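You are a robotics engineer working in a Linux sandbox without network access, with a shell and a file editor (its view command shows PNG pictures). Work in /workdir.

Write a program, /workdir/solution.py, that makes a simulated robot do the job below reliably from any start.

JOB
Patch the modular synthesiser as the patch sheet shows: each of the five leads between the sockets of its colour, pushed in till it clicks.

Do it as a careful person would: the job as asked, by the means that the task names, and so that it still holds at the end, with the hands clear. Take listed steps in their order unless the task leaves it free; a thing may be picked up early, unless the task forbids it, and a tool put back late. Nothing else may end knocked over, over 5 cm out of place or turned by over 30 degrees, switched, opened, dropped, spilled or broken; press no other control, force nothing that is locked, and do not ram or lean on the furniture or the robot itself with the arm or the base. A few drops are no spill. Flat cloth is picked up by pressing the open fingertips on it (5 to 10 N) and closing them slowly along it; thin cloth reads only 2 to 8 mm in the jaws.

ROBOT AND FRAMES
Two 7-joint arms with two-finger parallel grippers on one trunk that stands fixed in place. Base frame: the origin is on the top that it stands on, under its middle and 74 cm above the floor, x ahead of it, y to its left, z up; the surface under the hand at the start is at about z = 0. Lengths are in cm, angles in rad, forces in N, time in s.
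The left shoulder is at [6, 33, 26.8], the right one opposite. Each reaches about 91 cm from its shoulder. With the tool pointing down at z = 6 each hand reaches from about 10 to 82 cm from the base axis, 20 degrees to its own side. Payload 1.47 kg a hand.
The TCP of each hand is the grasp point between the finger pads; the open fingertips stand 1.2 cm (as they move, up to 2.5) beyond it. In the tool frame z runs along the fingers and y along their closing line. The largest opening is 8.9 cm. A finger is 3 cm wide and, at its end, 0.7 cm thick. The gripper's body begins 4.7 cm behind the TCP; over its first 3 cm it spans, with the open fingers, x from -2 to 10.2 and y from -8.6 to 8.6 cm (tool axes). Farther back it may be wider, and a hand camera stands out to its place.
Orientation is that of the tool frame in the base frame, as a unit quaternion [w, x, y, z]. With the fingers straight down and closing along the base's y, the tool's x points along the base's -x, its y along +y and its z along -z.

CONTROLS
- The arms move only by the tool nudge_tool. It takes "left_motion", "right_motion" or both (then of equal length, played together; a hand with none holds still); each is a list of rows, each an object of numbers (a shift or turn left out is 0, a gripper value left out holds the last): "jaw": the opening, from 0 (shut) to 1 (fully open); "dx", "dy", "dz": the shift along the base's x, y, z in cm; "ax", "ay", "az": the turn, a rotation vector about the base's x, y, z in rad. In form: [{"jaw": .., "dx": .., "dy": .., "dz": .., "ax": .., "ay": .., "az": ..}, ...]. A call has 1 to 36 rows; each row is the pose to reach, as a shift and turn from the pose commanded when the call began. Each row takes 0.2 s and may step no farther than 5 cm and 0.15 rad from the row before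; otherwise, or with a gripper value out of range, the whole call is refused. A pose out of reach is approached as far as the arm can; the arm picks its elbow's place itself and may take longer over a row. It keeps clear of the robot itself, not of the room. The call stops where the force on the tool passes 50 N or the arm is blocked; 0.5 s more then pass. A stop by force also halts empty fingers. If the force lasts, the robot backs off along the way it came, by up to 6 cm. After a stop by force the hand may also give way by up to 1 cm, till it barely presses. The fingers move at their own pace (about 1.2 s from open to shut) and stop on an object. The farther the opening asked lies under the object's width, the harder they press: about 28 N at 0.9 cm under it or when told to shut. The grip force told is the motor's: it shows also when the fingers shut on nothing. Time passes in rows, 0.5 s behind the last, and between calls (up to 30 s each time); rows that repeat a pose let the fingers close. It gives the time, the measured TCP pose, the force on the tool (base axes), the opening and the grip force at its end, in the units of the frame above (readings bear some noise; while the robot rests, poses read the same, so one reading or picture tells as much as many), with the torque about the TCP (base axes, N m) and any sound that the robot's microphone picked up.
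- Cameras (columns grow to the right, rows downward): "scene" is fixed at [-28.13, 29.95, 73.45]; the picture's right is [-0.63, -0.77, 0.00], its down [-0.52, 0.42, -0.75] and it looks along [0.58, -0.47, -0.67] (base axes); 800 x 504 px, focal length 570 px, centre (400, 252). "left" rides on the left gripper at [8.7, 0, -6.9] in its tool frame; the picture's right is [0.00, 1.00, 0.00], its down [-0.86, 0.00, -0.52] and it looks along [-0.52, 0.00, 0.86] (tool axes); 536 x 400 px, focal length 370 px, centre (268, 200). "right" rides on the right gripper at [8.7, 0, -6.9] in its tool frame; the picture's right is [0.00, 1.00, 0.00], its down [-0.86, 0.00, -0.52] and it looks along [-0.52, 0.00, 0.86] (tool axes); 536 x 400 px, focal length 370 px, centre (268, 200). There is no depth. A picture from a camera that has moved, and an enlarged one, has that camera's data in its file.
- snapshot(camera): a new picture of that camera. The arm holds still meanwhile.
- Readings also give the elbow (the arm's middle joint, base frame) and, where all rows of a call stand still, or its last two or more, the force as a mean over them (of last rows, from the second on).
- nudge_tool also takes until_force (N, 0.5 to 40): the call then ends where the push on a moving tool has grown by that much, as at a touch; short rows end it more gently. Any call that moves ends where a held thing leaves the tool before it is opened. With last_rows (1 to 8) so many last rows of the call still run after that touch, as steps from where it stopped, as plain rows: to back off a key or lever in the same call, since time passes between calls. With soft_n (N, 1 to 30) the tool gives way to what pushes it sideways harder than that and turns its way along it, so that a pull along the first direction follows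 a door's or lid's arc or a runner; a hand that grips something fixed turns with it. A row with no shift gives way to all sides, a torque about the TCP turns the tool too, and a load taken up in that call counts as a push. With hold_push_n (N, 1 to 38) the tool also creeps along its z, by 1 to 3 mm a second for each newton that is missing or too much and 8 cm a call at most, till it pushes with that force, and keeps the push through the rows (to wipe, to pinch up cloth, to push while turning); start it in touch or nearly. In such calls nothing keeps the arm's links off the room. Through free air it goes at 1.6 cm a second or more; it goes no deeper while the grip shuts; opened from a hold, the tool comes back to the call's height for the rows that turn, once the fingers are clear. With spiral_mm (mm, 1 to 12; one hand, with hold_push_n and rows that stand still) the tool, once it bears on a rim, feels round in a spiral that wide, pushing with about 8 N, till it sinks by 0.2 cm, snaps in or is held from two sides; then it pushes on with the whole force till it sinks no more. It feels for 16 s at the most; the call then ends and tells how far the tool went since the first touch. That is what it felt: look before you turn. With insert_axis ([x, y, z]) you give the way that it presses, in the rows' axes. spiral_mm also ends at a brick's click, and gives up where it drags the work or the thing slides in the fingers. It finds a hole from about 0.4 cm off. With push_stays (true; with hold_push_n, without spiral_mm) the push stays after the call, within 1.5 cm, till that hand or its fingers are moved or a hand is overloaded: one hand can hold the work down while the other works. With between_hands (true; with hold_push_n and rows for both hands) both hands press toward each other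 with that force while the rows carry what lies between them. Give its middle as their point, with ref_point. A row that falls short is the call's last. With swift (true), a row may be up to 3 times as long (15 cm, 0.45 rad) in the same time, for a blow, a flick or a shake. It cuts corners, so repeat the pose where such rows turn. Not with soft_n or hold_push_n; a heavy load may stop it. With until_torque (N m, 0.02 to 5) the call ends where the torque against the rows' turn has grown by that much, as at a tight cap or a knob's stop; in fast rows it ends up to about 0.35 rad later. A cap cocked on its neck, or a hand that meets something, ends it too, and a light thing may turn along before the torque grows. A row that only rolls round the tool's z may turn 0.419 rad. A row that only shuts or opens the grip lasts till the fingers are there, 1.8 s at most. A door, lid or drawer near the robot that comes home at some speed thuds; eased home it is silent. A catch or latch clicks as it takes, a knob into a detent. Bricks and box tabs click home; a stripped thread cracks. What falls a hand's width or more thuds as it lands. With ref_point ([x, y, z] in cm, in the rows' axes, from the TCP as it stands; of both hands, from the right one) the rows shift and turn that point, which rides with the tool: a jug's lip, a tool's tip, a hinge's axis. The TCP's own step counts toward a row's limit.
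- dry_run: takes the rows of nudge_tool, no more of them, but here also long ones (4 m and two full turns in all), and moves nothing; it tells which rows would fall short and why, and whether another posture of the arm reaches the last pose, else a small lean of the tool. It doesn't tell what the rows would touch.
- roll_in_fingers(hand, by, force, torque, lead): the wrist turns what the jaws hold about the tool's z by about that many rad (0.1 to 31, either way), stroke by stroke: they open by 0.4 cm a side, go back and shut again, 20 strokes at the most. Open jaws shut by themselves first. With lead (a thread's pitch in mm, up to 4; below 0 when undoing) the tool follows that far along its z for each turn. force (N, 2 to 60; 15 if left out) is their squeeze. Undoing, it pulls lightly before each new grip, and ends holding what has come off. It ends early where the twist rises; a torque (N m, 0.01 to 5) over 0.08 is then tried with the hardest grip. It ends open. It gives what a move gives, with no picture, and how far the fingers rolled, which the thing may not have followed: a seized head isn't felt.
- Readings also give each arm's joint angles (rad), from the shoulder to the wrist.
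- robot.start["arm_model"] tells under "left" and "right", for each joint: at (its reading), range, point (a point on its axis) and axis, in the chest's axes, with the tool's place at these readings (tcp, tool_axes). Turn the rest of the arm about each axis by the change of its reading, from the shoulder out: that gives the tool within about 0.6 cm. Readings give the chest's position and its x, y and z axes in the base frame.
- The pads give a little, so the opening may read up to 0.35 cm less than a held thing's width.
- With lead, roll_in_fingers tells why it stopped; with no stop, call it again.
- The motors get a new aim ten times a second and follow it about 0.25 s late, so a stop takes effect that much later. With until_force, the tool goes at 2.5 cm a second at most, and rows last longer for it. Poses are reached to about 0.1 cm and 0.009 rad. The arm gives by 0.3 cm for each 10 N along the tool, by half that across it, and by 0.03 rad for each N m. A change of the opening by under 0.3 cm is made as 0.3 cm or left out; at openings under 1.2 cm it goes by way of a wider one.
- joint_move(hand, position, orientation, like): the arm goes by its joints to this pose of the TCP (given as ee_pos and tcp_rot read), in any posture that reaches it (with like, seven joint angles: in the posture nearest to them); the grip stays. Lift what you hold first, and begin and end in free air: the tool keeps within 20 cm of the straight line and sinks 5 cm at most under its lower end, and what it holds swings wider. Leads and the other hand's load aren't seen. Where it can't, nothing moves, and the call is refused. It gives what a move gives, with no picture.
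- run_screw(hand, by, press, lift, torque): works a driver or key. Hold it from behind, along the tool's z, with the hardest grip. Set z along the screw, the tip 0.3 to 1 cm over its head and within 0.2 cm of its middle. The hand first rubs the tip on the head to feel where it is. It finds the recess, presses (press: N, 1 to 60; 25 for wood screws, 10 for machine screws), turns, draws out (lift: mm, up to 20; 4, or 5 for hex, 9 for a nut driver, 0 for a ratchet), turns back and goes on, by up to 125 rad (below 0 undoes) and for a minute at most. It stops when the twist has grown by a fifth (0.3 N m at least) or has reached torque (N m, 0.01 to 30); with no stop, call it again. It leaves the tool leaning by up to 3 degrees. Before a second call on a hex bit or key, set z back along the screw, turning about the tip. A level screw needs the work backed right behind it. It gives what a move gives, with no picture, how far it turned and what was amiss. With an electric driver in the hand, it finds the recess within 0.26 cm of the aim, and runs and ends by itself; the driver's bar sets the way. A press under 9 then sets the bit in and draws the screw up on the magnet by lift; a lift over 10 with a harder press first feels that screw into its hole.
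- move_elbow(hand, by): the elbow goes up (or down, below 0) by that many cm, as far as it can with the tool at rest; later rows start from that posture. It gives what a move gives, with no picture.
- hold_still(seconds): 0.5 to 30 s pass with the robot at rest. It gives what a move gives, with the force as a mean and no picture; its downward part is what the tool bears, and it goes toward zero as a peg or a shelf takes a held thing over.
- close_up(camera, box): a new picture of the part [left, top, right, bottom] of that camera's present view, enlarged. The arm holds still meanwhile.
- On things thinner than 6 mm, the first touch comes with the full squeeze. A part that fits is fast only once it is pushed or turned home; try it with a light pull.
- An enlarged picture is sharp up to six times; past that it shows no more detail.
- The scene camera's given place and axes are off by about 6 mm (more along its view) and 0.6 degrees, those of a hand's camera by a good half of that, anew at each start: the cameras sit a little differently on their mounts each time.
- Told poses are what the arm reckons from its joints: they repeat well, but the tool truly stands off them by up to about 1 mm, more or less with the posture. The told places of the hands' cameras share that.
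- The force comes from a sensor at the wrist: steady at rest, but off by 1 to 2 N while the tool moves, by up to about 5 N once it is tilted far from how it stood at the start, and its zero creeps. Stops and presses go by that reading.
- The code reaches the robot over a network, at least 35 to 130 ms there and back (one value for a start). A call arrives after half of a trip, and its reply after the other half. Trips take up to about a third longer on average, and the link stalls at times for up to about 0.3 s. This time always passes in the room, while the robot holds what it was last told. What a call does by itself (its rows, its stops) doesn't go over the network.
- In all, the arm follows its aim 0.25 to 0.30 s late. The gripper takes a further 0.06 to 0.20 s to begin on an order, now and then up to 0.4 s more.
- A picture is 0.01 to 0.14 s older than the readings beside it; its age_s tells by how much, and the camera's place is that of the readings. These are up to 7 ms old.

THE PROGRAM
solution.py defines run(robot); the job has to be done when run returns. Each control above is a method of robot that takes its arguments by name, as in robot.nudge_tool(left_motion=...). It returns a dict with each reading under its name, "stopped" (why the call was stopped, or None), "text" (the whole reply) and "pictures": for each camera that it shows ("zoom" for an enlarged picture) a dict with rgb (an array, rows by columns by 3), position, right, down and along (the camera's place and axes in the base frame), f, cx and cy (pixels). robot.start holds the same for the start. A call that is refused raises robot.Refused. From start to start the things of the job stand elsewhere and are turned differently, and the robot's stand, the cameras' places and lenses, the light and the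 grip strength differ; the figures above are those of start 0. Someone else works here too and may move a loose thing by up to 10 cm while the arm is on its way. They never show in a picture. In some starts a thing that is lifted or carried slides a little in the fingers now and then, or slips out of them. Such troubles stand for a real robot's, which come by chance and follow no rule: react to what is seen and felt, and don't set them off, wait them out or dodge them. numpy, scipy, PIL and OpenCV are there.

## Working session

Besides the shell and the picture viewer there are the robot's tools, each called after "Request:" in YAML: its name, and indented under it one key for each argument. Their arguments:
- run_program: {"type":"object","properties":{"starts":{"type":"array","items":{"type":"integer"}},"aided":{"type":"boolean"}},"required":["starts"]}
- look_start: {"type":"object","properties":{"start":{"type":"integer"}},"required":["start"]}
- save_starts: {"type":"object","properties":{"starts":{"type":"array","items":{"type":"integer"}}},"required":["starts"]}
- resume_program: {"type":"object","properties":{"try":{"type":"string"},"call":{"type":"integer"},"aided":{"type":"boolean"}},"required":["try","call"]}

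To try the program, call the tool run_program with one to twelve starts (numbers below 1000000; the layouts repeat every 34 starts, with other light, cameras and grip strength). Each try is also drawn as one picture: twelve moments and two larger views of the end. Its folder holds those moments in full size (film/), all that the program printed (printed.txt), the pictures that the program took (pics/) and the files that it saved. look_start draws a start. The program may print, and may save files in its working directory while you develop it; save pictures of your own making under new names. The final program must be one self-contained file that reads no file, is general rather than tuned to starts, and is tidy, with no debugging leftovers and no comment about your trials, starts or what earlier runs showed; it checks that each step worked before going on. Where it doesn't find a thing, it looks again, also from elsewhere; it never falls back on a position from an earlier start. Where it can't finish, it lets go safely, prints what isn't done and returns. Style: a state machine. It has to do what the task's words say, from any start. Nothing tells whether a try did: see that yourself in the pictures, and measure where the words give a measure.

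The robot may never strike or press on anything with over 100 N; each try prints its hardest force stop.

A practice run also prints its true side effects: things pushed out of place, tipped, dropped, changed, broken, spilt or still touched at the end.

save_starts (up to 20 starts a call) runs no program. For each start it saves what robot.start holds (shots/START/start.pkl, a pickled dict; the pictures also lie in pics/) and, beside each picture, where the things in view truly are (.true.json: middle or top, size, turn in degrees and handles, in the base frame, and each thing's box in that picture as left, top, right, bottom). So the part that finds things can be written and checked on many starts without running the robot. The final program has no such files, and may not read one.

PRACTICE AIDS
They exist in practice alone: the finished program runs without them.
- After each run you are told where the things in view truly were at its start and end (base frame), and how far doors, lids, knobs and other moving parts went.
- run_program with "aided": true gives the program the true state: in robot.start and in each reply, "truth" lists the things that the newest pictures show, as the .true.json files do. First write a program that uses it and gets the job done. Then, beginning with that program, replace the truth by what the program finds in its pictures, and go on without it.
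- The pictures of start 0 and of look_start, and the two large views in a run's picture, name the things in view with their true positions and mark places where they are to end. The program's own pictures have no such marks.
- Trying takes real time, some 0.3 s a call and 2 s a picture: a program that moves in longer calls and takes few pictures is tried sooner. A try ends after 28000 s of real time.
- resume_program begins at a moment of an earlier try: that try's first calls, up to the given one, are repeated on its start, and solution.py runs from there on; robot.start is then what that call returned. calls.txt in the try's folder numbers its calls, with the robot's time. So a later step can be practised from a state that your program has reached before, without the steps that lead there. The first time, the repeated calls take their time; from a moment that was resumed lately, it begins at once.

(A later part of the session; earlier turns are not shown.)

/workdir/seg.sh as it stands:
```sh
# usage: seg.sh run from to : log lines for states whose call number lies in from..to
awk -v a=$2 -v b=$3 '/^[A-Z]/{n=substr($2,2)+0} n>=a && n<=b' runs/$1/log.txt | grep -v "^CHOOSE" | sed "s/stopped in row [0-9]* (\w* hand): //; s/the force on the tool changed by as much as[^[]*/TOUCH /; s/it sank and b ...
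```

```bash
cd /workdir; bash seg.sh 039_start141 555 730 170 | head -70; echo; bash seg.sh 039_start148 262 305 170; echo; bash seg.sh 039_start154 395 450 170
```

```text
PICK #556 t=932 white right ['pin', (0, 0)]
   #565 refine_lying 1.05 [25.05 20.57  0.56] [-0.79 -0.61 -0.04] 
CATCH #572 t=974 white right 
   #583 plug_in_air 0.59 [ 22.49 -13.99  22.11] [ 0.04 -0.06 -1.  ] 
   #585 plug_in_air 0.69 [ 22.46 -13.84  22.02] [ 0.03 -0.03 -1.  ] 
INSERT_FIRST #589 t=1000 white right 
!! INSERT_FIRST: the synthesiser has moved
RECOVER #593 t=1004 white right 
INSERT_FIRST #596 t=1006 white right 
!! INSERT_FIRST: there is no way to the socket
RECOVER #597 t=1006 white right 
INSERT_FIRST #600 t=1016 white right 
!! INSERT_FIRST: there is no way to the socket
RECOVER #601 t=1016 white right 
CATCH #609 t=1037 white right 
!! CATCH: there is no place to catch the plug
RECOVER #610 t=1037 white right 
CATCH #612 t=1039 white right 
!! CATCH: there is no place to catch the plug
RECOVER #613 t=1039 white right 
PUT_BACK #615 t=1042 white left 
   #619 TOUCH 'right', [20.93, 9.34, 11.23], [-0.8, -0.1, 1.6], 0.32)] 
!! PUT_BACK: the white lead is caught
RECOVER #620 t=1066 white left 
SEARCH #628 t=1078 white left 
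   [23.79 -2.92  0.  ] -7.530803103683601 {('blue', 'white')} {'red': [], 'yellow': [], 'green': [], 'blue': [], 'white': [([12.0, 18.0],)]}
CLEAR #648 t=1103 white left ['barrel', (180, 25)]
   #657 refine_lying 1.07 [11.97 18.12  0.56] [ 0.64  0.77 -0.02] 
PICK #667 t=1143 white right ['pin', (0, 0)]
   #676 refine_lying 1.06 [28.   27.2   0.56] [ 0.41  0.91 -0.03] 
   DRAW under 1.0 short 5 (array([2., 6., 4., 1.]), np.float64(20.0))
CATCH #686 t=1189 white right 
   #697 plug_in_air 0.57 [ 23.58 -14.4   21.26] [ 0.04 -0.09 -0.99] 
   #699 plug_in_air 0.63 [ 23.57 -14.31  21.26] [ 0.03  0.03 -1.  ] 
INSERT_FIRST #703 t=1214 white right 
!! INSERT_FIRST: the synthesiser has moved
RECOVER #707 t=1218 white right 
INSERT_FIRST #710 t=1220 white right 
!! INSERT_FIRST: there is no way to the socket
RECOVER #711 t=1220 white right 
INSERT_FIRST #714 t=1233 white right 
!! INSERT_FIRST: there is no way to the socket
RECOVER #715 t=1233 white right 
CATCH #723 t=1257 white right 
!! CATCH: there is no place to catch the plug
RECOVER #724 t=1257 white right 
CATCH #726 t=1260 white right 
!! CATCH: there is no place to catch the plug
RECOVER #727 t=1260 white right 
PUT_BACK #729 t=1262 white left 
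   #733 TOUCH 'right', [21.09, 9.45, 10.91], [-0.9, -0.7, 3.0], 0.32)] 
!! PUT_BACK: the white lead is caught

PICK #282 t=487 yellow right ['pin', (-9, 0)]
   #291 refine_lying 1.03 [30.94 32.74  0.6 ] [-1.    0.1  -0.01] 
!! PICK: there is no way to lift the lead
RECOVER #298 t=524 yellow right 
!! RECOVER: the right hand has no way back
RECOVER #303 t=530 yellow right 

TAKE #400 t=657 red right 
   #407 plug_in_air 0.92 [25.21 -5.01 23.88] [ 0.   -0.88 -0.48] 
INSERT_SECOND #415 t=679 red right 
   #420 TOUCH 'left', [24.61, -0.39, 9.28], [1.7, 0.6, 1.5], 1.16)] d-0.01
   #422 held_plug 0.72 [-0.07  0.01  3.21] [0.26 0.   0.97] 
   #424 TOUCH 'left', [25.97, -0.35, 8.42], [1.0, 1.1, 1.6], 1.16)] d0.86
   #429  ['heard: snap'] [('left', [25.97, -0.31, 7.9], [0.2, 1.7, 8.8], 1.16)] d1.39
   PRESS az-34 0.87[-1 2 6|2 -0] 0.88[-2 3 9|-1 1] 0.95[-3 4 12|-2 -2] 0.99[-2 3 14|-0 -1] 1.39[-1 1 8|3 -6]! 1.39[-2 2 11|2 -6] 1.39[-2 2 16|3 -8] 1.39[-2 3 18|1 -11] 1.
   #435 standing 0.94 [25.22  0.09  4.75] [-0. -0. -1.] 
   #437  ['heard: pop'] [('left', [28.0, -1.72, 25.93], [0.8, 0.6, 0.1], 2.55)] 
VERIFY #438 t=709 red right 
!! The yellow lead has come out.
UNPLUG #449 t=721 yellow right 
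   #457  ['heard: pop'] [('left', [19.05, 0.27, 10.41], [1.0, 0.8, -0.3], 1.19)] 
```

```bash
cd /workdir; grep -n -E "red" runs/039_start156/log.txt | grep -E "^[0-9]+:(INSERT|TAKE)" ; awk '/^INSERT_FIRST.*red/{p=1} /^PICK.*blue|^CLEAR.*blue/{p=0} p' runs/039_start156/log.txt | cut -c1-220 | head -40
```

```text
105:INSERT_FIRST #459 t=840 real=1522 red right 
112:TAKE #488 t=876 real=1653 red right 
114:INSERT_SECOND #503 t=898 real=1709 red right 
INSERT_FIRST #459 t=840 real=1522 red right 
   #464 stopped in row 15 (left hand): the force on the tool changed by as much as  [] [('left', [24.7, -5.19, 9.45], [-0.1, -0.4, 1.0], 1.24)] d-0.08
   #466 held_plug 0.96 [-0.47  0.15  3.78] [0.41 0.   0.91] 
   #470 standing 1.05 [26.23 -6.53  5.38] [-0. -0. -1.] 
   #478  ['heard: snap'] [('left', [26.15, -5.79, 7.68], [-0.7, -0.2, 8.2], 1.24)] d1.31
   PRESS az90 0.80[-2 1 2|5 -9] 0.82[-3 3 7|3 -9] 0.85[-3 3 8|5 -7] 0.91[-3 3 11|1 -7] 0.96[-3 4 13|-1 -5] 1.31[-0 0 8|5 -4]! 1.31[-1 2 12|7 -6] 1.32[-2 3 14|12 -5] 1.32[-3 5 19|16 -3] 1.33[-1 -2 -0|-0 -5]
   #484 standing 0.97 [26.23 -6.53  4.88] [-0. -0. -1.] 
TAKE #488 t=876 real=1653 red right 
   #495 plug_in_air 0.96 [ 26.07 -16.72  23.78] [ 0.02 -0.88 -0.47] 
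INSERT_SECOND #503 t=898 real=1709 red right 
   #508 stopped in row 15 (left hand): the force on the tool changed by as much as  [] [('left', [25.69, -12.04, 9.07], [-0.3, -0.3, 0.6], 1.16)] d0.11
   #510 held_plug 0.75 [0.15 0.11 2.93] [0.23 0.   0.97] 
   #524  ['heard: snap'] [('left', [26.83, -11.71, 7.86], [-2.0, 3.1, 27.4], 1.16)] d1.24
   PRESS az-31 0.94[-1 4 12|-14 -3] 0.98[-2 4 14|-13 -7] 1.14[-0 3 13|-9 -10] 1.17[-1 4 15|-7 -16] 1.19[-1 3 17|-7 -17] 1.19[-1 3 17|-9 -16] 1.19[-2 4 20|-8 -22] 1.21[-1 2 20|-8 -20] 1.21[-1 3 22|-8 -21] 1.23[-2 4 25|-9 
   #528 standing 0.85 [ 26.35 -11.54   5.02] [-0. -0. -1.] 
   PRESS az-30 1.13[-0 3 5|-4 5] 1.16[-1 5 8|-2 3] 1.18[-1 3 10|-5 -1] 1.20[-1 4 12|-7 -4] 1.22[-2 4 15|-6 -10] 1.23[-3 6 18|-9 -13] 1.22[1 2 2|-4 -8]
   #542 standing 0.91 [ 26.35 -11.54   5.  ] [-0. -0. -1.] 
   PRESS az-31 1.23[1 3 3|-11 5] 1.23[-1 4 8|-7 5] 1.26[-1 5 10|-10 0] 1.28[-1 6 13|-9 -4] 1.33[-2 5 15|-9 -5] 1.34[-2 5 17|-11 -9] 1.33[0 3 2|-9 -8]
   #556 standing 0.81 [ 26.35 -11.54   4.92] [-0. -0. -1.] 
CHOOSE #559 t=960 real=1942 red right 
```

```bash
cd /workdir; python sc.py 039s138:v782 039s138:v784 039s138:v787 039s138:v813 039s138:v844 039s138:v875; grep -n "def press" -A32 src/b_motion.py; sed -n 1,167p src/g_eyes.py
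```

```text
318:    def press(self, hand, zero, force, travel):
319-        """Push down in small steps till it clicks home, giving way to what pushes the tool sideways.
320-
321-        `zero` is the force read without a load.  It ends at a force, or after so much travel.
322-        """
323-        start, bent, pushing = self.pose[hand][:3], np.zeros(3), 0
324-        for _ in range(24):
325-            load = self.force[hand] - zero
326-            home = "snap" in self.sounds and pushing and load[2] > max(pushing, 16)
327-            if home or load[2] > force or start[2] - self.pose[hand][2] > travel:
328-                break
329-            step = np.r_[np.clip(0.012 * load[:2], -0.1, 0.1), -0.16 if load[2] < 15 else -0.1]
330-            pushing = "snap" in self.sounds and load[2] + 1.5
331-            self.nudge({hand: step})
332-            bent += step
333-        self.nudge({hand: self.pose[hand][:3] - start - bent})
334-
335-    def carry(self, shift):
336-        """Lift what both hands hold a little, and set it down again aside."""
337-        lift = 1.6 * UP
338-        way = np.r_[np.linspace(0 * UP, lift, 5)[1:], np.linspace(lift, lift + shift, 9), [lift + shift],
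339-                    shift + np.outer((0.7, 0.45, 0.25, 0.1, -0.05), lift)]
340-        rows = [dict(zip(("dx", "dy", "dz"), map(float, point))) for point in way]
341-        reply = self.call("nudge_tool", left_motion=rows, right_motion=rows)
342-        if reply["stopped"]:
343-            raise Trouble(reply["stopped"])
344-
345-    def at_home(self, hand):
346-        return np.abs(self.q[hand] - self.home[hand]).max() < 0.12
347-
348-    def go_home(self, hand):
349-        if not self.at_home(hand) and not self.swing(hand, self.home[hand]):
350-            raise Trouble(f"the {hand} hand has no way back")


# ------------------------------------------------------------------ looking

FINGERS_ROW = 235  # below this row of a hand's picture, the fingers hide things


class Eyes:
    """Takes pictures with the hands' cameras and finds the things of the job in them."""

    def __init__(self, arms, room):
        self.arms, self.room = arms, room
        self.mounts = {h: np.zeros(6) for h in HANDS}
        self.casts = dict.fromkeys(HANDS)
        self.lenses = {h: View(arms.robot.start["pictures"][h], h).in_tool(arms.pose[h]) for h in HANDS}

    def look(self, hand, at=None, width=None):
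        """A picture from a hand; with `at`, enlarged to that width round that point."""
        if at is None:
            picture = self.arms.call("snapshot", camera=hand)["pictures"][hand]
        else:
            lens, point = self.lenses[hand], to_tool(self.arms.pose[hand], at)
            size = np.array(lens.rgb.shape[1::-1])
            half = size / 2 * min(1, width * lens.scale(point) / size[0])
            middle = np.clip(lens.project(point), half, size - half)
            box = np.r_[middle - half, middle + half].round().astype(int).tolist()
            picture = self.arms.call("close_up", camera=hand, box=box)["pictures"]["zoom"]
        return View(picture, hand, self.mounts[hand], self.casts[hand])

    def views_from(self, hand, poses):
        """Pictures from those of the poses that the hand can get to."""
        if self.arms.width[hand] < OPENING - 0.5:
            self.arms.grip(hand, OPENING)
        for pose in poses:
            if self.arms.travel(hand, pose):
                yield self.look(hand)

    def find_synth(self, hand):
        poses = [camera_pose([24, y, PANEL_Z], 50, 0, tilt)
                 for y, tilt in ((-7, -22), (-22, -22), (8, -22), (-7, -30))]
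        for view in self.views_from(hand, poses):
            if self.place_synth(view, 0.5):
                return
        raise Trouble("the synthesiser is not to be seen")

    def place_synth(self, view, least_score, taken=()):
        """Search a whole picture for the synthesiser.  Tells whether it was found."""
        frame, score = search_synth(view)
        if score < least_score:
            return False
        rings = {i: pixel for i, pixel in spot_rings(view, frame).items() if i not in taken}
        self.room.synth = fit_synth([(view, rings)], frame)[0] if len(rings) >= 3 else frame
        return True

    def follow_synth(self, view, taken):
        """Make sure that the synthesiser still stands where it did, and refine its place."""
        free = [i for i, socket in enumerate(self.room.synth.to_base(SOCKETS, PANEL_Z))
                if i not in taken and view.shows(socket, 20) and view.project(socket)[1] < FINGERS_ROW]
        if len(free) < 3:
            return True
        rings = {i: pixel for i, pixel in spot_rings(view, self.room.synth).items() if i in free}
        if len(rings) < max(2, 0.4 * len(free)):
            return False
        frame, _, agreeing = fit_synth([(view, rings)], self.room.synth)
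        if agreeing < max(2, 0.4 * len(free)):
            return False
        if agreeing >= 4:
            self.room.synth = frame
        return True

    def calibrate(self, hand):
        """Find how a camera sits on its mount, from the sockets seen from several sides."""
        side, views = SIDE[hand], []
        for azimuth, tilt, distance in ((-90, -5, 20), (-45, -31, 36), (0, -25, 24), (90, 0, 24), (180, 0, 30)):
            poses = [camera_pose(self.room.synth.to_base((-1, aside * side), PANEL_Z), distance + back,
                                 azimuth * side, tilt + lean * heading(azimuth)[1])
                     for aside, lean, back in ((0, 0, 0), (6, 0, 3), (10, 15, 6), (10, 25, 10))]
            views += itertools.islice(self.views_from(hand, poses), 1)
        sightings = [(view, spot_rings(view, self.room.synth, 1.8)) for view in views]
        frame, mounts, agreeing = fit_synth(sightings, self.room.synth, {hand: self.mounts[hand]})
        if len(views) < 2 or agreeing < max(12, 0.8 * sum(len(rings) for _, rings in sightings)):
            raise Trouble(f"the {hand} camera could not be calibrated")
        self.room.synth, self.mounts[hand], self.casts[hand] = frame, mounts[hand], colour_cast(views)

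    def read_patch(self, hand):
        """The two sockets of each colour, as the patch sheet shows them."""
        y = self.room.synth.origin[1]
        poses = [camera_pose([42, y + aside, 16], distance, 180, tilt)
                 for aside, distance, tilt in ((0, 34, 28), (-9, 36, 24), (9, 36, 24), (0, 40, 15))]
        for view in self.views_from(hand, poses):
            reading = read_sheet(view)
            if reading:
                self.room.sheet, patch = reading
                return patch
        raise Trouble("the patch sheet could not be read")

    def table_views(self, hand):
        """Pictures of the table on one hand's side of the synthesiser."""
        side, y = SIDE[hand], self.room.synth.origin[1]
        return self.views_from(hand, [camera_pose([x, y + side * aside, 0], 42, azimuth * side, -25)
                                      for x, aside, azimuth in ((22, 25, 90), (22, 44, 90), (22, 33, 0),
                                                                (16, 20, 0), (30, 28, 45))])

    def panel_views(self, hand):
        """Pictures of the whole panel from above."""
        middle = self.room.synth.to_base((-1, 0), PANEL_Z)
        return self.views_from(hand, [camera_pose(middle, 42, azimuth * SIDE[hand], tilt)
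                                      for azimuth, tilt in ((0, -22), (-60, -10), (60, -10))])

    def empty_sockets(self, hand, sockets, least):
        """Those of some sockets where at least so many pictures show a bare ring, the surest last."""
        circle = 0.45 * np.array([heading(azimuth) for azimuth in range(0, 360, 15)])
        counts = dict.fromkeys(sockets, 0)
        for view in self.panel_views(hand):
            for index in set(spot_rings(view, self.room.synth, 0.4)) & set(sockets):
                ring = view.sample(self.room.synth.to_base(SOCKETS[index], PANEL_Z) + circle)
                counts[index] += np.median(np.linalg.norm(np.log(ring / view.cast + 12) @ CHROMA, axis=1)) < 0.07
        return sorted((index for index in sockets if counts[index] >= least), key=counts.get)

    def lying_plugs(self, view, colour):
        least = 0.8 if colour == "white" else 0.66
        return [plug for plug in search_lying(view, colour)
                if plug.score > least and not self.room.hides(view.place, plug.along(-BARREL_LENGTH / 2))]

    def refine_lying(self, hand, colour, plug):
        """A closer fit of a lying plug (None if it is not there), and the picture."""
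        for _ in range(2):
            like = Likeness(self.look(hand, plug.along(-0.3), 13), colour, plug.front)
            guess, plug = plug, lying_family(plug, 0.4).fit([like], 600, np.outer((0.5, 1.0, 1.5), (1, 0, 0, 0, 0)))
            if plug.score < 0.55:
                return None, like.view
            if np.linalg.norm(plug.front - guess.front) < 0.8:
                break
        return plug, like.view

    def plug_in_air(self, hand, colour, guess, poses, doubt, earlier=()):
        """Fit a plug to pictures from some poses.  Gives it (None if it is not seen) and their likenesses."""
        likenesses, hanging = list(earlier), guess.axis[2] < -0.8
        least = 0.6 if colour != "white" else 0.5 if hanging else 0.45
        for pose in poses:
            self.arms.move({hand: pose}, rest=1)
            view = self.look(hand, guess.along(-1.2), 11 + 1.5 * doubt[0] ** 2)
            likenesses.append(WhiteHanging(view, guess.front) if colour == "white" and hanging
                              else Likeness(view, colour, guess.front, 0.6 if colour == "white" else 1.0))
        plug = fit_airborne(likenesses, guess, doubt)
        return plug if plug.score > least else None, likenesses

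    def held_plug(self, hand, colour, held, tip_level):
        """Where a plug sits in the fingers, and the picture.

        One camera tells its distance poorly; the height of its tip settles that.
        """
        pose = self.arms.pose[hand]
        view = self.look(hand, to_base(pose, held.along(-0.3)), 9.0)
        return fit_held(Likeness(view.in_tool(pose), colour, held.front), held, pose, tip_level), view

    def standing_plug(self, hand, colour, mouth):
        """The plug that stands in a socket, between a hand's open fingers."""
        view = self.look(hand, mouth + 1.2 * UP, 9.0)
        return fit_standing(Likeness(view, colour, mouth), mouth)

    def socket_place(self, view, index):
        """Where a socket is by a close picture, or else by the synthesiser's frame."""
        rings = spot_rings(view, self.room.synth, 0.6)
        if index in rings:
            return view.on_level(rings[index], PANEL_Z)
        return self.room.synth.to_base(SOCKETS[index], PANEL_Z)
```

View /workdir/tmp/a.png

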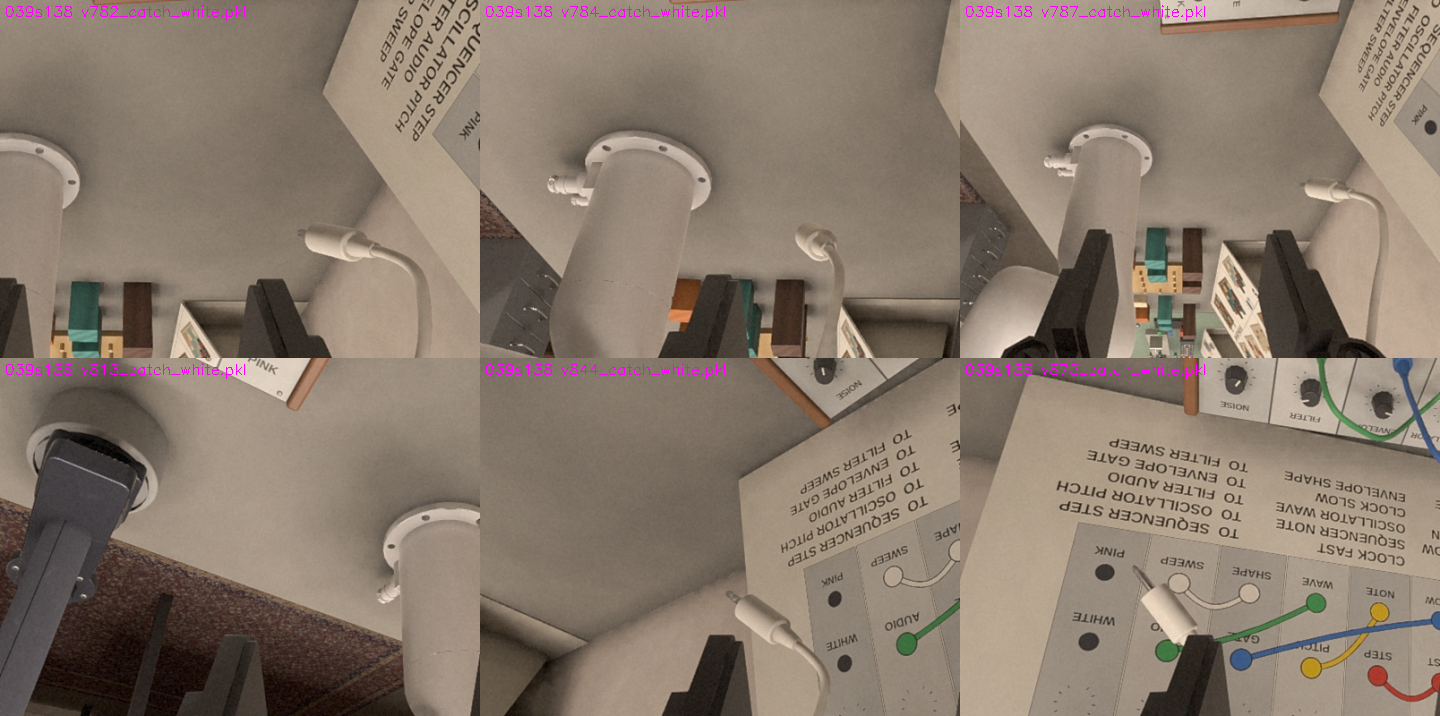

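```bash
cd /workdir; bash seg.sh 039_start138 60 215 170 | head -50; ls runs/039_start138 | grep -E "v(0[7-9]|1|2[01])" | tr '\n' ' '; ls runs/039_start141 | grep -E "v(59|70|6[23]|73|7[4-9]|8[0-3])" | tr '\n' ' ';  bash seg.sh 039_start141 734 850 130 | head -24; python sc.py 039s141:v592 039s141:v706 039s141:v830 039s138:v155 039s138:v175 039s138:v767
```

```text
SEARCH #62 t=129 None left 
   [22.07  6.    0.  ] 4.0869991850301 set() {'red': [([8.0, -15.0],), ([8.0, -11.0],)], 'yellow': [([18.0, 26.0],), ([16.0, 30.0],)], 'green': [([25.0, -30.0],), ([24.0,
CLEAR #74 t=146 white left ['barrel', (0, -38)]
   #77 refine_lying 0.98 [14.47 39.32  0.56] [-0.97 -0.23 -0.02] 
PUT_BACK #83 t=181 white right 
PICK #91 t=213 white left ['pin', (0, 0)]
   #94 refine_lying 0.90 [28.62 46.95  0.61] [0.04 1.   0.  ] 
CATCH #101 t=244 white left 
   #112 plug_in_air 0.77 [22.63 18.08 23.63] [ 0.06  0.05 -1.  ] 
   #114 plug_in_air 0.70 [22.63 18.08 23.64] [ 0.06  0.05 -1.  ] 
INSERT_FIRST #118 t=268 white left 
   #123 TOUCH 'right', [17.12, -3.18, 9.48], [-0.6, 0.2, 0.6], 1.27)] d-0.20
   #125 held_plug 0.77 [-0.46  0.1   3.8 ] [0.41 0.   0.91] 
   #127 TOUCH 'right', [18.76, -3.52, 8.63], [-1.2, -0.3, 1.3], 1.27)] d0.86
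   #129 standing 0.67 [17.98 -1.75  5.43] [-0. -0. -1.] 
   #137  ['heard: snap'] [('right', [18.26, -2.4, 7.99], [0.5, -0.5, 7.6], 1.24)] d1.35
   PRESS az-70 0.78[0 -1 3|-1 3] 0.80[1 -3 8|-1 4] 0.84[-1 -2 8|0 7] 0.96[-0 -3 11|-6 -2] 0.97[-2 -2 13|5 -3] 1.35[1 -1 8|5 3]! 1.35[0 -2 11|8 0] 1.36[-1 -4 16|4 6] 1.36[
   #143 standing 0.71 [17.98 -1.75  4.75] [-0. -0. -1.] 
TAKE #147 t=308 white left 
   #153 the held thing left the tool; the commanded p ['heard: thud'] [('right', [21.03, 2.7, 29.04], [-1.0, 0.1, -0.4], 5.05)] 
!! TAKE: the held thing left the tool; the commanded pose is now the measured one
RECOVER #154 t=318 white left 
UNPLUG #167 t=340 white left 
   #179  ['heard: pop'] [('right', [19.1, -2.88, 10.42], [-0.7, -0.2, -0.6], 1.15)] 
PUT_BACK #180 t=362 white left 
PICK #191 t=410 white right ['pin', (0, 0)]
   refine_lying none
CLEAR #199 t=422 green right ['barrel', (0, -25)]
   #202 refine_lying 0.87 [ 25.24 -30.28   0.58] [-0.96 -0.28 -0.01] 
PICK #212 t=455 green right ['pin', (0, 0)]
   #215 refine_lying 0.93 [ 30.65 -36.36   0.59] [-0.6  -0.8  -0.01] 
v077_clear_white.pkl v094_pick_white.pkl v110_catch_white.pkl v112_catch_white.pkl v114_catch_white.pkl v121_insert_first_white.pkl v125_insert_first_white.pkl v129_insert_first_white.pkl v143_insert_first_white.pkl v152_take_white.pkl v173_unplug_white.pkl v196_pick_white.pkl v198_pick_white.pkl v202_clear_green.pkl v215_pick_green.pkl v592_insert_first_white.pkl v634_search_white.pkl v636_search_white.pkl v638_search_white.pkl v706_insert_first_white.pkl v748_search_white.pkl v750_search_white.pkl v752_search_white.pkl v754_search_white.pkl v757_search_white.pkl v759_search_white.pkl v769_clear_white.pkl v783_pick_white.pkl v784_pick_white.pkl v798_catch_white.pkl v800_catch_white.pkl v802_catch_white.pkl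 v809_insert_first_white.pkl v813_insert_first_white.pkl v817_insert_first_white.pkl v830_insert_first_white.pkl v839_take_white.pkl RECOVER #734 t=1287 white left 
SEARCH #742 t=1300 white left 
   [23.78 -2.89  0.  ] -7.545664851851712 {('blue', 'white')} {'red': [], 'yellow': [], 'green': [], 'blue': [], 'white': [([5.0, 
CLEAR #762 t=1326 white left ['barrel', (192, 37)]
   #769 refine_lying 1.05 [ 4.69 22.1   0.54] [0.21 0.98 0.  ] 
PICK #779 t=1372 white left ['pin', (0, 0)]
   #784 refine_lying 0.99 [31.96 27.86  0.6 ] [ 0.82  0.57 -0.01] 
CATCH #791 t=1406 white left 
   #800 plug_in_air 0.82 [22.54  9.22 21.07] [ 0.2   0.06 -0.98] 
   #802 plug_in_air 0.77 [22.55  9.26 21.05] [ 0.2   0.09 -0.98] 
INSERT_FIRST #806 t=1429 white left 
   #811 TOUCH 'right', [18.01, -10.66, 9.38], [-0.4, 0.0, 0.3], 1.22)] d-0.01
   #813 held_plug 0.77 [-0.14  0.01  3.53] [0.4  0.   0.92] 
   #815 TOUCH 'right', [19.6, -10.69, 8.47], [-0.4, 0.8, 0.5], 1.22)] d0.91
   #817 standing 0.67 [18.6  -9.58  5.32] [-0. -0. -1.] 
   #824  ['heard: snap'] [('right', [19.05, -10.16, 7.98], [-1.7, -0.9, 6.9], 1.22)] d1.40
   PRESS az-50 0.89[-2 -1 5|-2 -1] 0.90[-2 -3 8|3 -2] 0.96[-3 -2 11|4 -5] 1.02[-4 -3 14|0 -8] 1.40[-2 -1 7|1 -7]! 1.41[0 -3 9|2 -0
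   #830 standing 0.72 [18.6  -9.58  4.77] [-0. -0. -1.] 
TAKE #834 t=1466 white left 
   #841 plug_in_air 0.85 [15.01 -0.29 23.75] [-0.3   0.82 -0.49] 
INSERT_SECOND #849 t=1489 white left 
   #854 TOUCH 'right', [17.2, -4.09, 9.22], [-0.7, 0.1, 0.6], 1.22)] d0.07
   #856 held_plug 0.73 [0.26 0.04 3.06] [0.26 0.   0.96] 
   #858 TOUCH 'right', [18.69, -4.28, 8.36], [-0.2, 0.7, 0.9], 1.22)] d0.86
```

View /workdir/tmp/a.png

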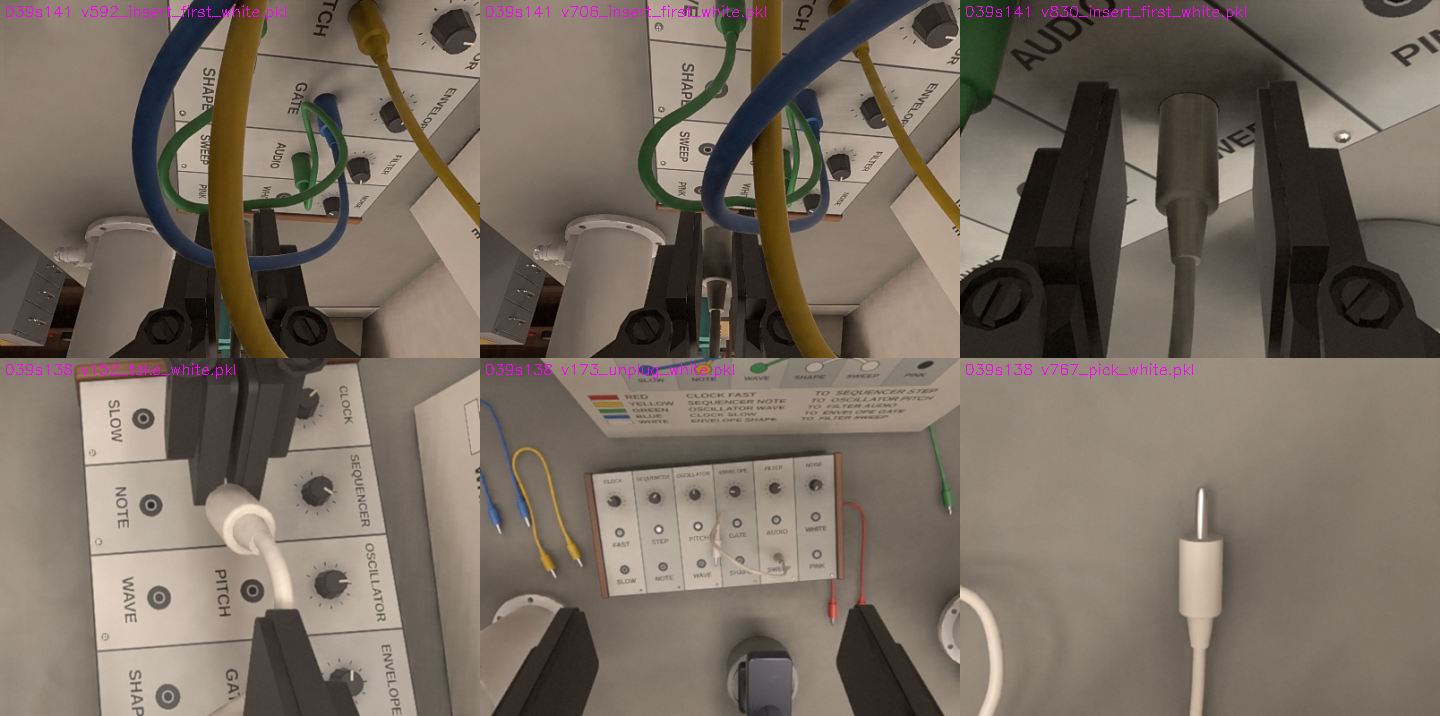

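```bash
cd /workdir; cat src/d_synth.py; cat dv.py; cat t31.py | head -30
```

```text
# -------------------------------------------------- finding the synthesiser

def level_grid(x_range, y_range, z, density):
    """Points of a level plane, as an image with x along its rows."""
    xs = np.arange(x_range[0], x_range[1], 1 / density)
    ys = np.arange(y_range[0], y_range[1], 1 / density)
    return np.stack(np.broadcast_arrays(xs[:, None], ys[None], z), -1)


def polar_grid(radius, density):
    n = int(radius * density)
    x, y = np.mgrid[-n:n + 1, -n:n + 1] / density
    return np.hypot(x, y), np.arctan2(y, x)


def mean_under(image, weights):
    return cv2.filter2D(image, -1, (weights / weights.sum()).astype(np.float32),
                        borderType=cv2.BORDER_REPLICATE)


def ring_contrast(grey, density, inner=0.33, outer=0.62):
    """How much darker than all around it a ring is, for each place of an image."""
    r, angle = polar_grid(outer + 0.45, density)
    ring = (r >= inner) & (r < outer - 0.03)
    around = (r > outer + 0.05) & (r < outer + 0.38)
    contrasts = []
    for middle in np.arange(4) * np.pi / 2:
        quarter = np.cos(angle - middle) > 0.6
        light = mean_under(grey, around & quarter)
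        contrasts.append((light - mean_under(grey, ring & quarter)) / (light + 15))
    return np.min(contrasts, 0)


def search_synth(view):
    """The rough frame of the synthesiser from its pattern of sockets and knobs, and a score."""
    density = 6
    grid = level_grid((4, 46), (-52, 38), PANEL_Z, density)
    maps = []
    for lift, inner, outer, spread in ((0.0, 0.3, 0.62, 3), (0.9, 0.0, 0.9, 5)):
        points = grid + lift * UP
        contrast = ring_contrast(view.sample(points).mean(-1), density, inner, outer)
        contrast = np.clip(contrast, 0, 0.3) * view.shows(points, 3)
        maps.append(cv2.GaussianBlur(cv2.dilate(contrast, np.ones((spread, spread))), (0, 0), 1))
    best = (0.0, None)
    for yaw in np.arange(-45, 45.1, 1.0):
        frame = Frame(0, 0, yaw)
        total = sum(np.roll(layer, -np.round(spot[:2] * density).astype(int), (0, 1))
                    for layer, spots in zip(maps, (SOCKETS, KNOBS)) for spot in frame.to_base(spots))
        i, j = np.unravel_index(total.argmax(), total.shape)
        if total[i, j] > best[0]:
            best = (total[i, j], Frame(*grid[i, j, :2], yaw))
    return best[1], best[0] / (0.3 * (len(SOCKETS) + len(KNOBS)))


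def peak_of(score):
    """The place of an image's highest value, finer than a pixel."""
    i, j = np.unravel_index(score[1:-1, 1:-1].argmax(), np.subtract(score.shape, 2))
    near = score[i:i + 3, j:j + 3]
    fine = [0.5 * (a - c) / min(a - 2 * b + c, -1e-9) for a, b, c in (near[:, 1], near[1])]
    return np.array([i + 1, j + 1]) + np.clip(fine, -1, 1)


def spot_rings(view, frame, reach=0.9):
    """The pixels of those sockets that a picture shows free near their expected places."""
    density, found = 20, {}
    half = reach + 1.1
    r, _ = polar_grid(1.0, density)
    for index, centre in enumerate(frame.to_base(SOCKETS, PANEL_Z)):
        if not view.shows(centre, 0.9 * view.scale(centre)) or view.scale(centre) < 6:
            continue
        grid = centre + level_grid((-half, half), (-half, half), 0.0, density)
        grey = view.sample(grid).mean(-1)
        contrast = ring_contrast(grey, density)[22:-22, 22:-22]
        if contrast.max() < 0.25:
            continue
        edge = mean_under(grey, (r > 0.62) & (r < 0.87)) - mean_under(grey, (r > 0.37) & (r < 0.62))
        edge = cv2.GaussianBlur(edge, (0, 0), 1.0)[22:-22, 22:-22]
        place = peak_of(np.where(ndimage.maximum_filter(contrast, 7) == contrast.max(), edge, 0))
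        found[index] = view.project(grid[22, 22] + np.r_[place / density, 0])
    return found


def fit_synth(sightings, frame, mounts=None):
    """Fit the frame to (view, rings) pairs; with `mounts` also the cameras' mounts.

    Gives the frame, the mounts and the number of rings that agree.
    """
    cameras = sorted(mounts or ())
    spread = np.array([0.35] * 3 + [0.007] * 3)

    def misses(values):
        sockets = Frame(*values[:3]).to_base(SOCKETS, PANEL_Z)
        parts = []
        for view, rings in sightings:
            if cameras:
                view.correct(values[3:].reshape(-1, 6)[cameras.index(view.camera)] * spread)
            for index, pixel in rings.items():
                parts.append((view.project(sockets[index]) - pixel) / view.scale(sockets[index]))
        return np.reshape(parts, (-1, 2))

    start = np.concatenate([frame.origin[:2], [frame.yaw]] + [mounts[c] / spread for c in cameras])
    values = least_squares(lambda v: np.r_[misses(v).ravel() / 0.08, 0.5 * v[3:]], start,
                           loss="soft_l1").x
    agreeing = int((np.linalg.norm(misses(values), axis=1) < 0.2).sum())
    return Frame(*values[:3]), dict(zip(cameras, values[3:].reshape(-1, 6) * spread)), agreeing
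import pickle,sys,time,glob,os,json
for _f in sorted(glob.glob('/workdir/src/[a-z]_*.py')): exec(compile(open(_f).read(),_f,'exec'))
from mont import mont
np.set_printoptions(precision=2,suppress=True,linewidth=170)
def load(f,mount=np.zeros(6)):
    d=pickle.load(open(f,'rb')); p=list(d['pictures'].values())[0]
    v=View(p,d.get('hand'),d.get('mount',mount),d.get('cast')); v.d=d; v.file=f; return v
def bgr(v): return np.clip(v.rgb if hasattr(v,'rgb') else v,0,255).astype(np.uint8)[...,::-1].copy()
def pt(p,k=1): return tuple(int(round(x*k)) for x in p)
def draw(im,v,p,c=(255,0,255),k=1):
    px,_=outline_pixels(v,p.front[None],p.axis[None])
    for q in px[0]: cv2.circle(im,pt(q+.5-.5/k,k),1 if k>1 else 0,c,-1)
    return im
def crop(v,p,size=3.2,out=200,extra=()):
    c=v.project(p.along(-.9)); r=size*v.scale(p.front); k=out/(2*r)
    M=np.array([[k,0,out/2-k*c[0]],[0,k,out/2-k*c[1]]]); im=cv2.warpAffine(bgr(v),M,(out,out),flags=cv2.INTER_CUBIC)
    for pl,col in ((p,(255,0,255)),)+tuple((e,(255,255,0)) for e in extra):
        px,_=outline_pixels(v,pl.front[None],pl.axis[None])
        for q in px[0]: cv2.circle(im,pt(M@np.r_[q,1]),1,col,-1)
    return im
def truth_plugs(v,c=None):
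    return [t for t in v.d['truth'] if t['name']==(c or v.d['colour'])+' mini plug']
def logline(D,n,what):
    import re
    for l in open(D+'/log.txt'):
        m=re.match(r'\s+#(\d+) %s (\S+) \[(.*?)\] \[(.*?)\]'%what,l)
        if m and int(m.group(1))==n: return Plug([float(x) for x in m.group(3).split()],[float(x) for x in m.group(4).split()],float(m.group(2)))
from dv import *
import types
m=sys.modules['solmod']=types.ModuleType('solmod')
for k,v in list(globals().items()):
    if isinstance(v,type): setattr(m,k,v)
def job(f): return pickle.load(open(f,'rb'))[0]
def cases(pattern):
    for D in sorted(glob.glob(pattern)):
        L=open(D+'/log.txt').read().split('\n')
        for i,l in enumerate(L):
            if l.startswith('INSERT'):
                n=int(l.split()[1][1:]); seg=[]
                for x in L[i+1:]:
                    if not x.startswith('  '): break
                    seg.append(x)
                k=[i for i,x in enumerate(seg) if 'held_plug' in x]
                if not k: continue
                k=k[0]; j=job(D+'/job%03d.pk'%n); v=load(glob.glob(D+'/v%03d_*'%int(seg[k].split()[0][1:]))[0])
                z=float(re.search(r"\[\('\w+', \[\S+ \S+ (\S+)\]",seg[k-1]).group(1)); pose=v.d['pose'][v.d['hand']]
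                yield D[5:8]+'s'+D.split('start')[1]+'#%d'%n,j,v,pose,PANEL_Z+pose[2]-z
def truth(v,pose):
    t=min(truth_plugs(v),key=lambda t:np.linalg.norm(t['centre']-to_base(pose,(0,0,2.4))))
    return to_tool(pose,t['centre']),t['tilt']
PIV=(-15,-10,-6,-3,0,3,6,10,15)
def curve(like,held,pose,tip_level):
    closing, up = np.array([0.0, 1.0, 0.0]), UP @ axes_of(pose); fits=[]
    for pivot in PIV:
        axis = turn(np.radians(pivot) * closing) @ held.axis
        tip = held.along(-BARREL_LENGTH / 2) + (BARREL_LENGTH / 2 + PIN_LENGTH) * axis
        sight = tip - like.view.place
```

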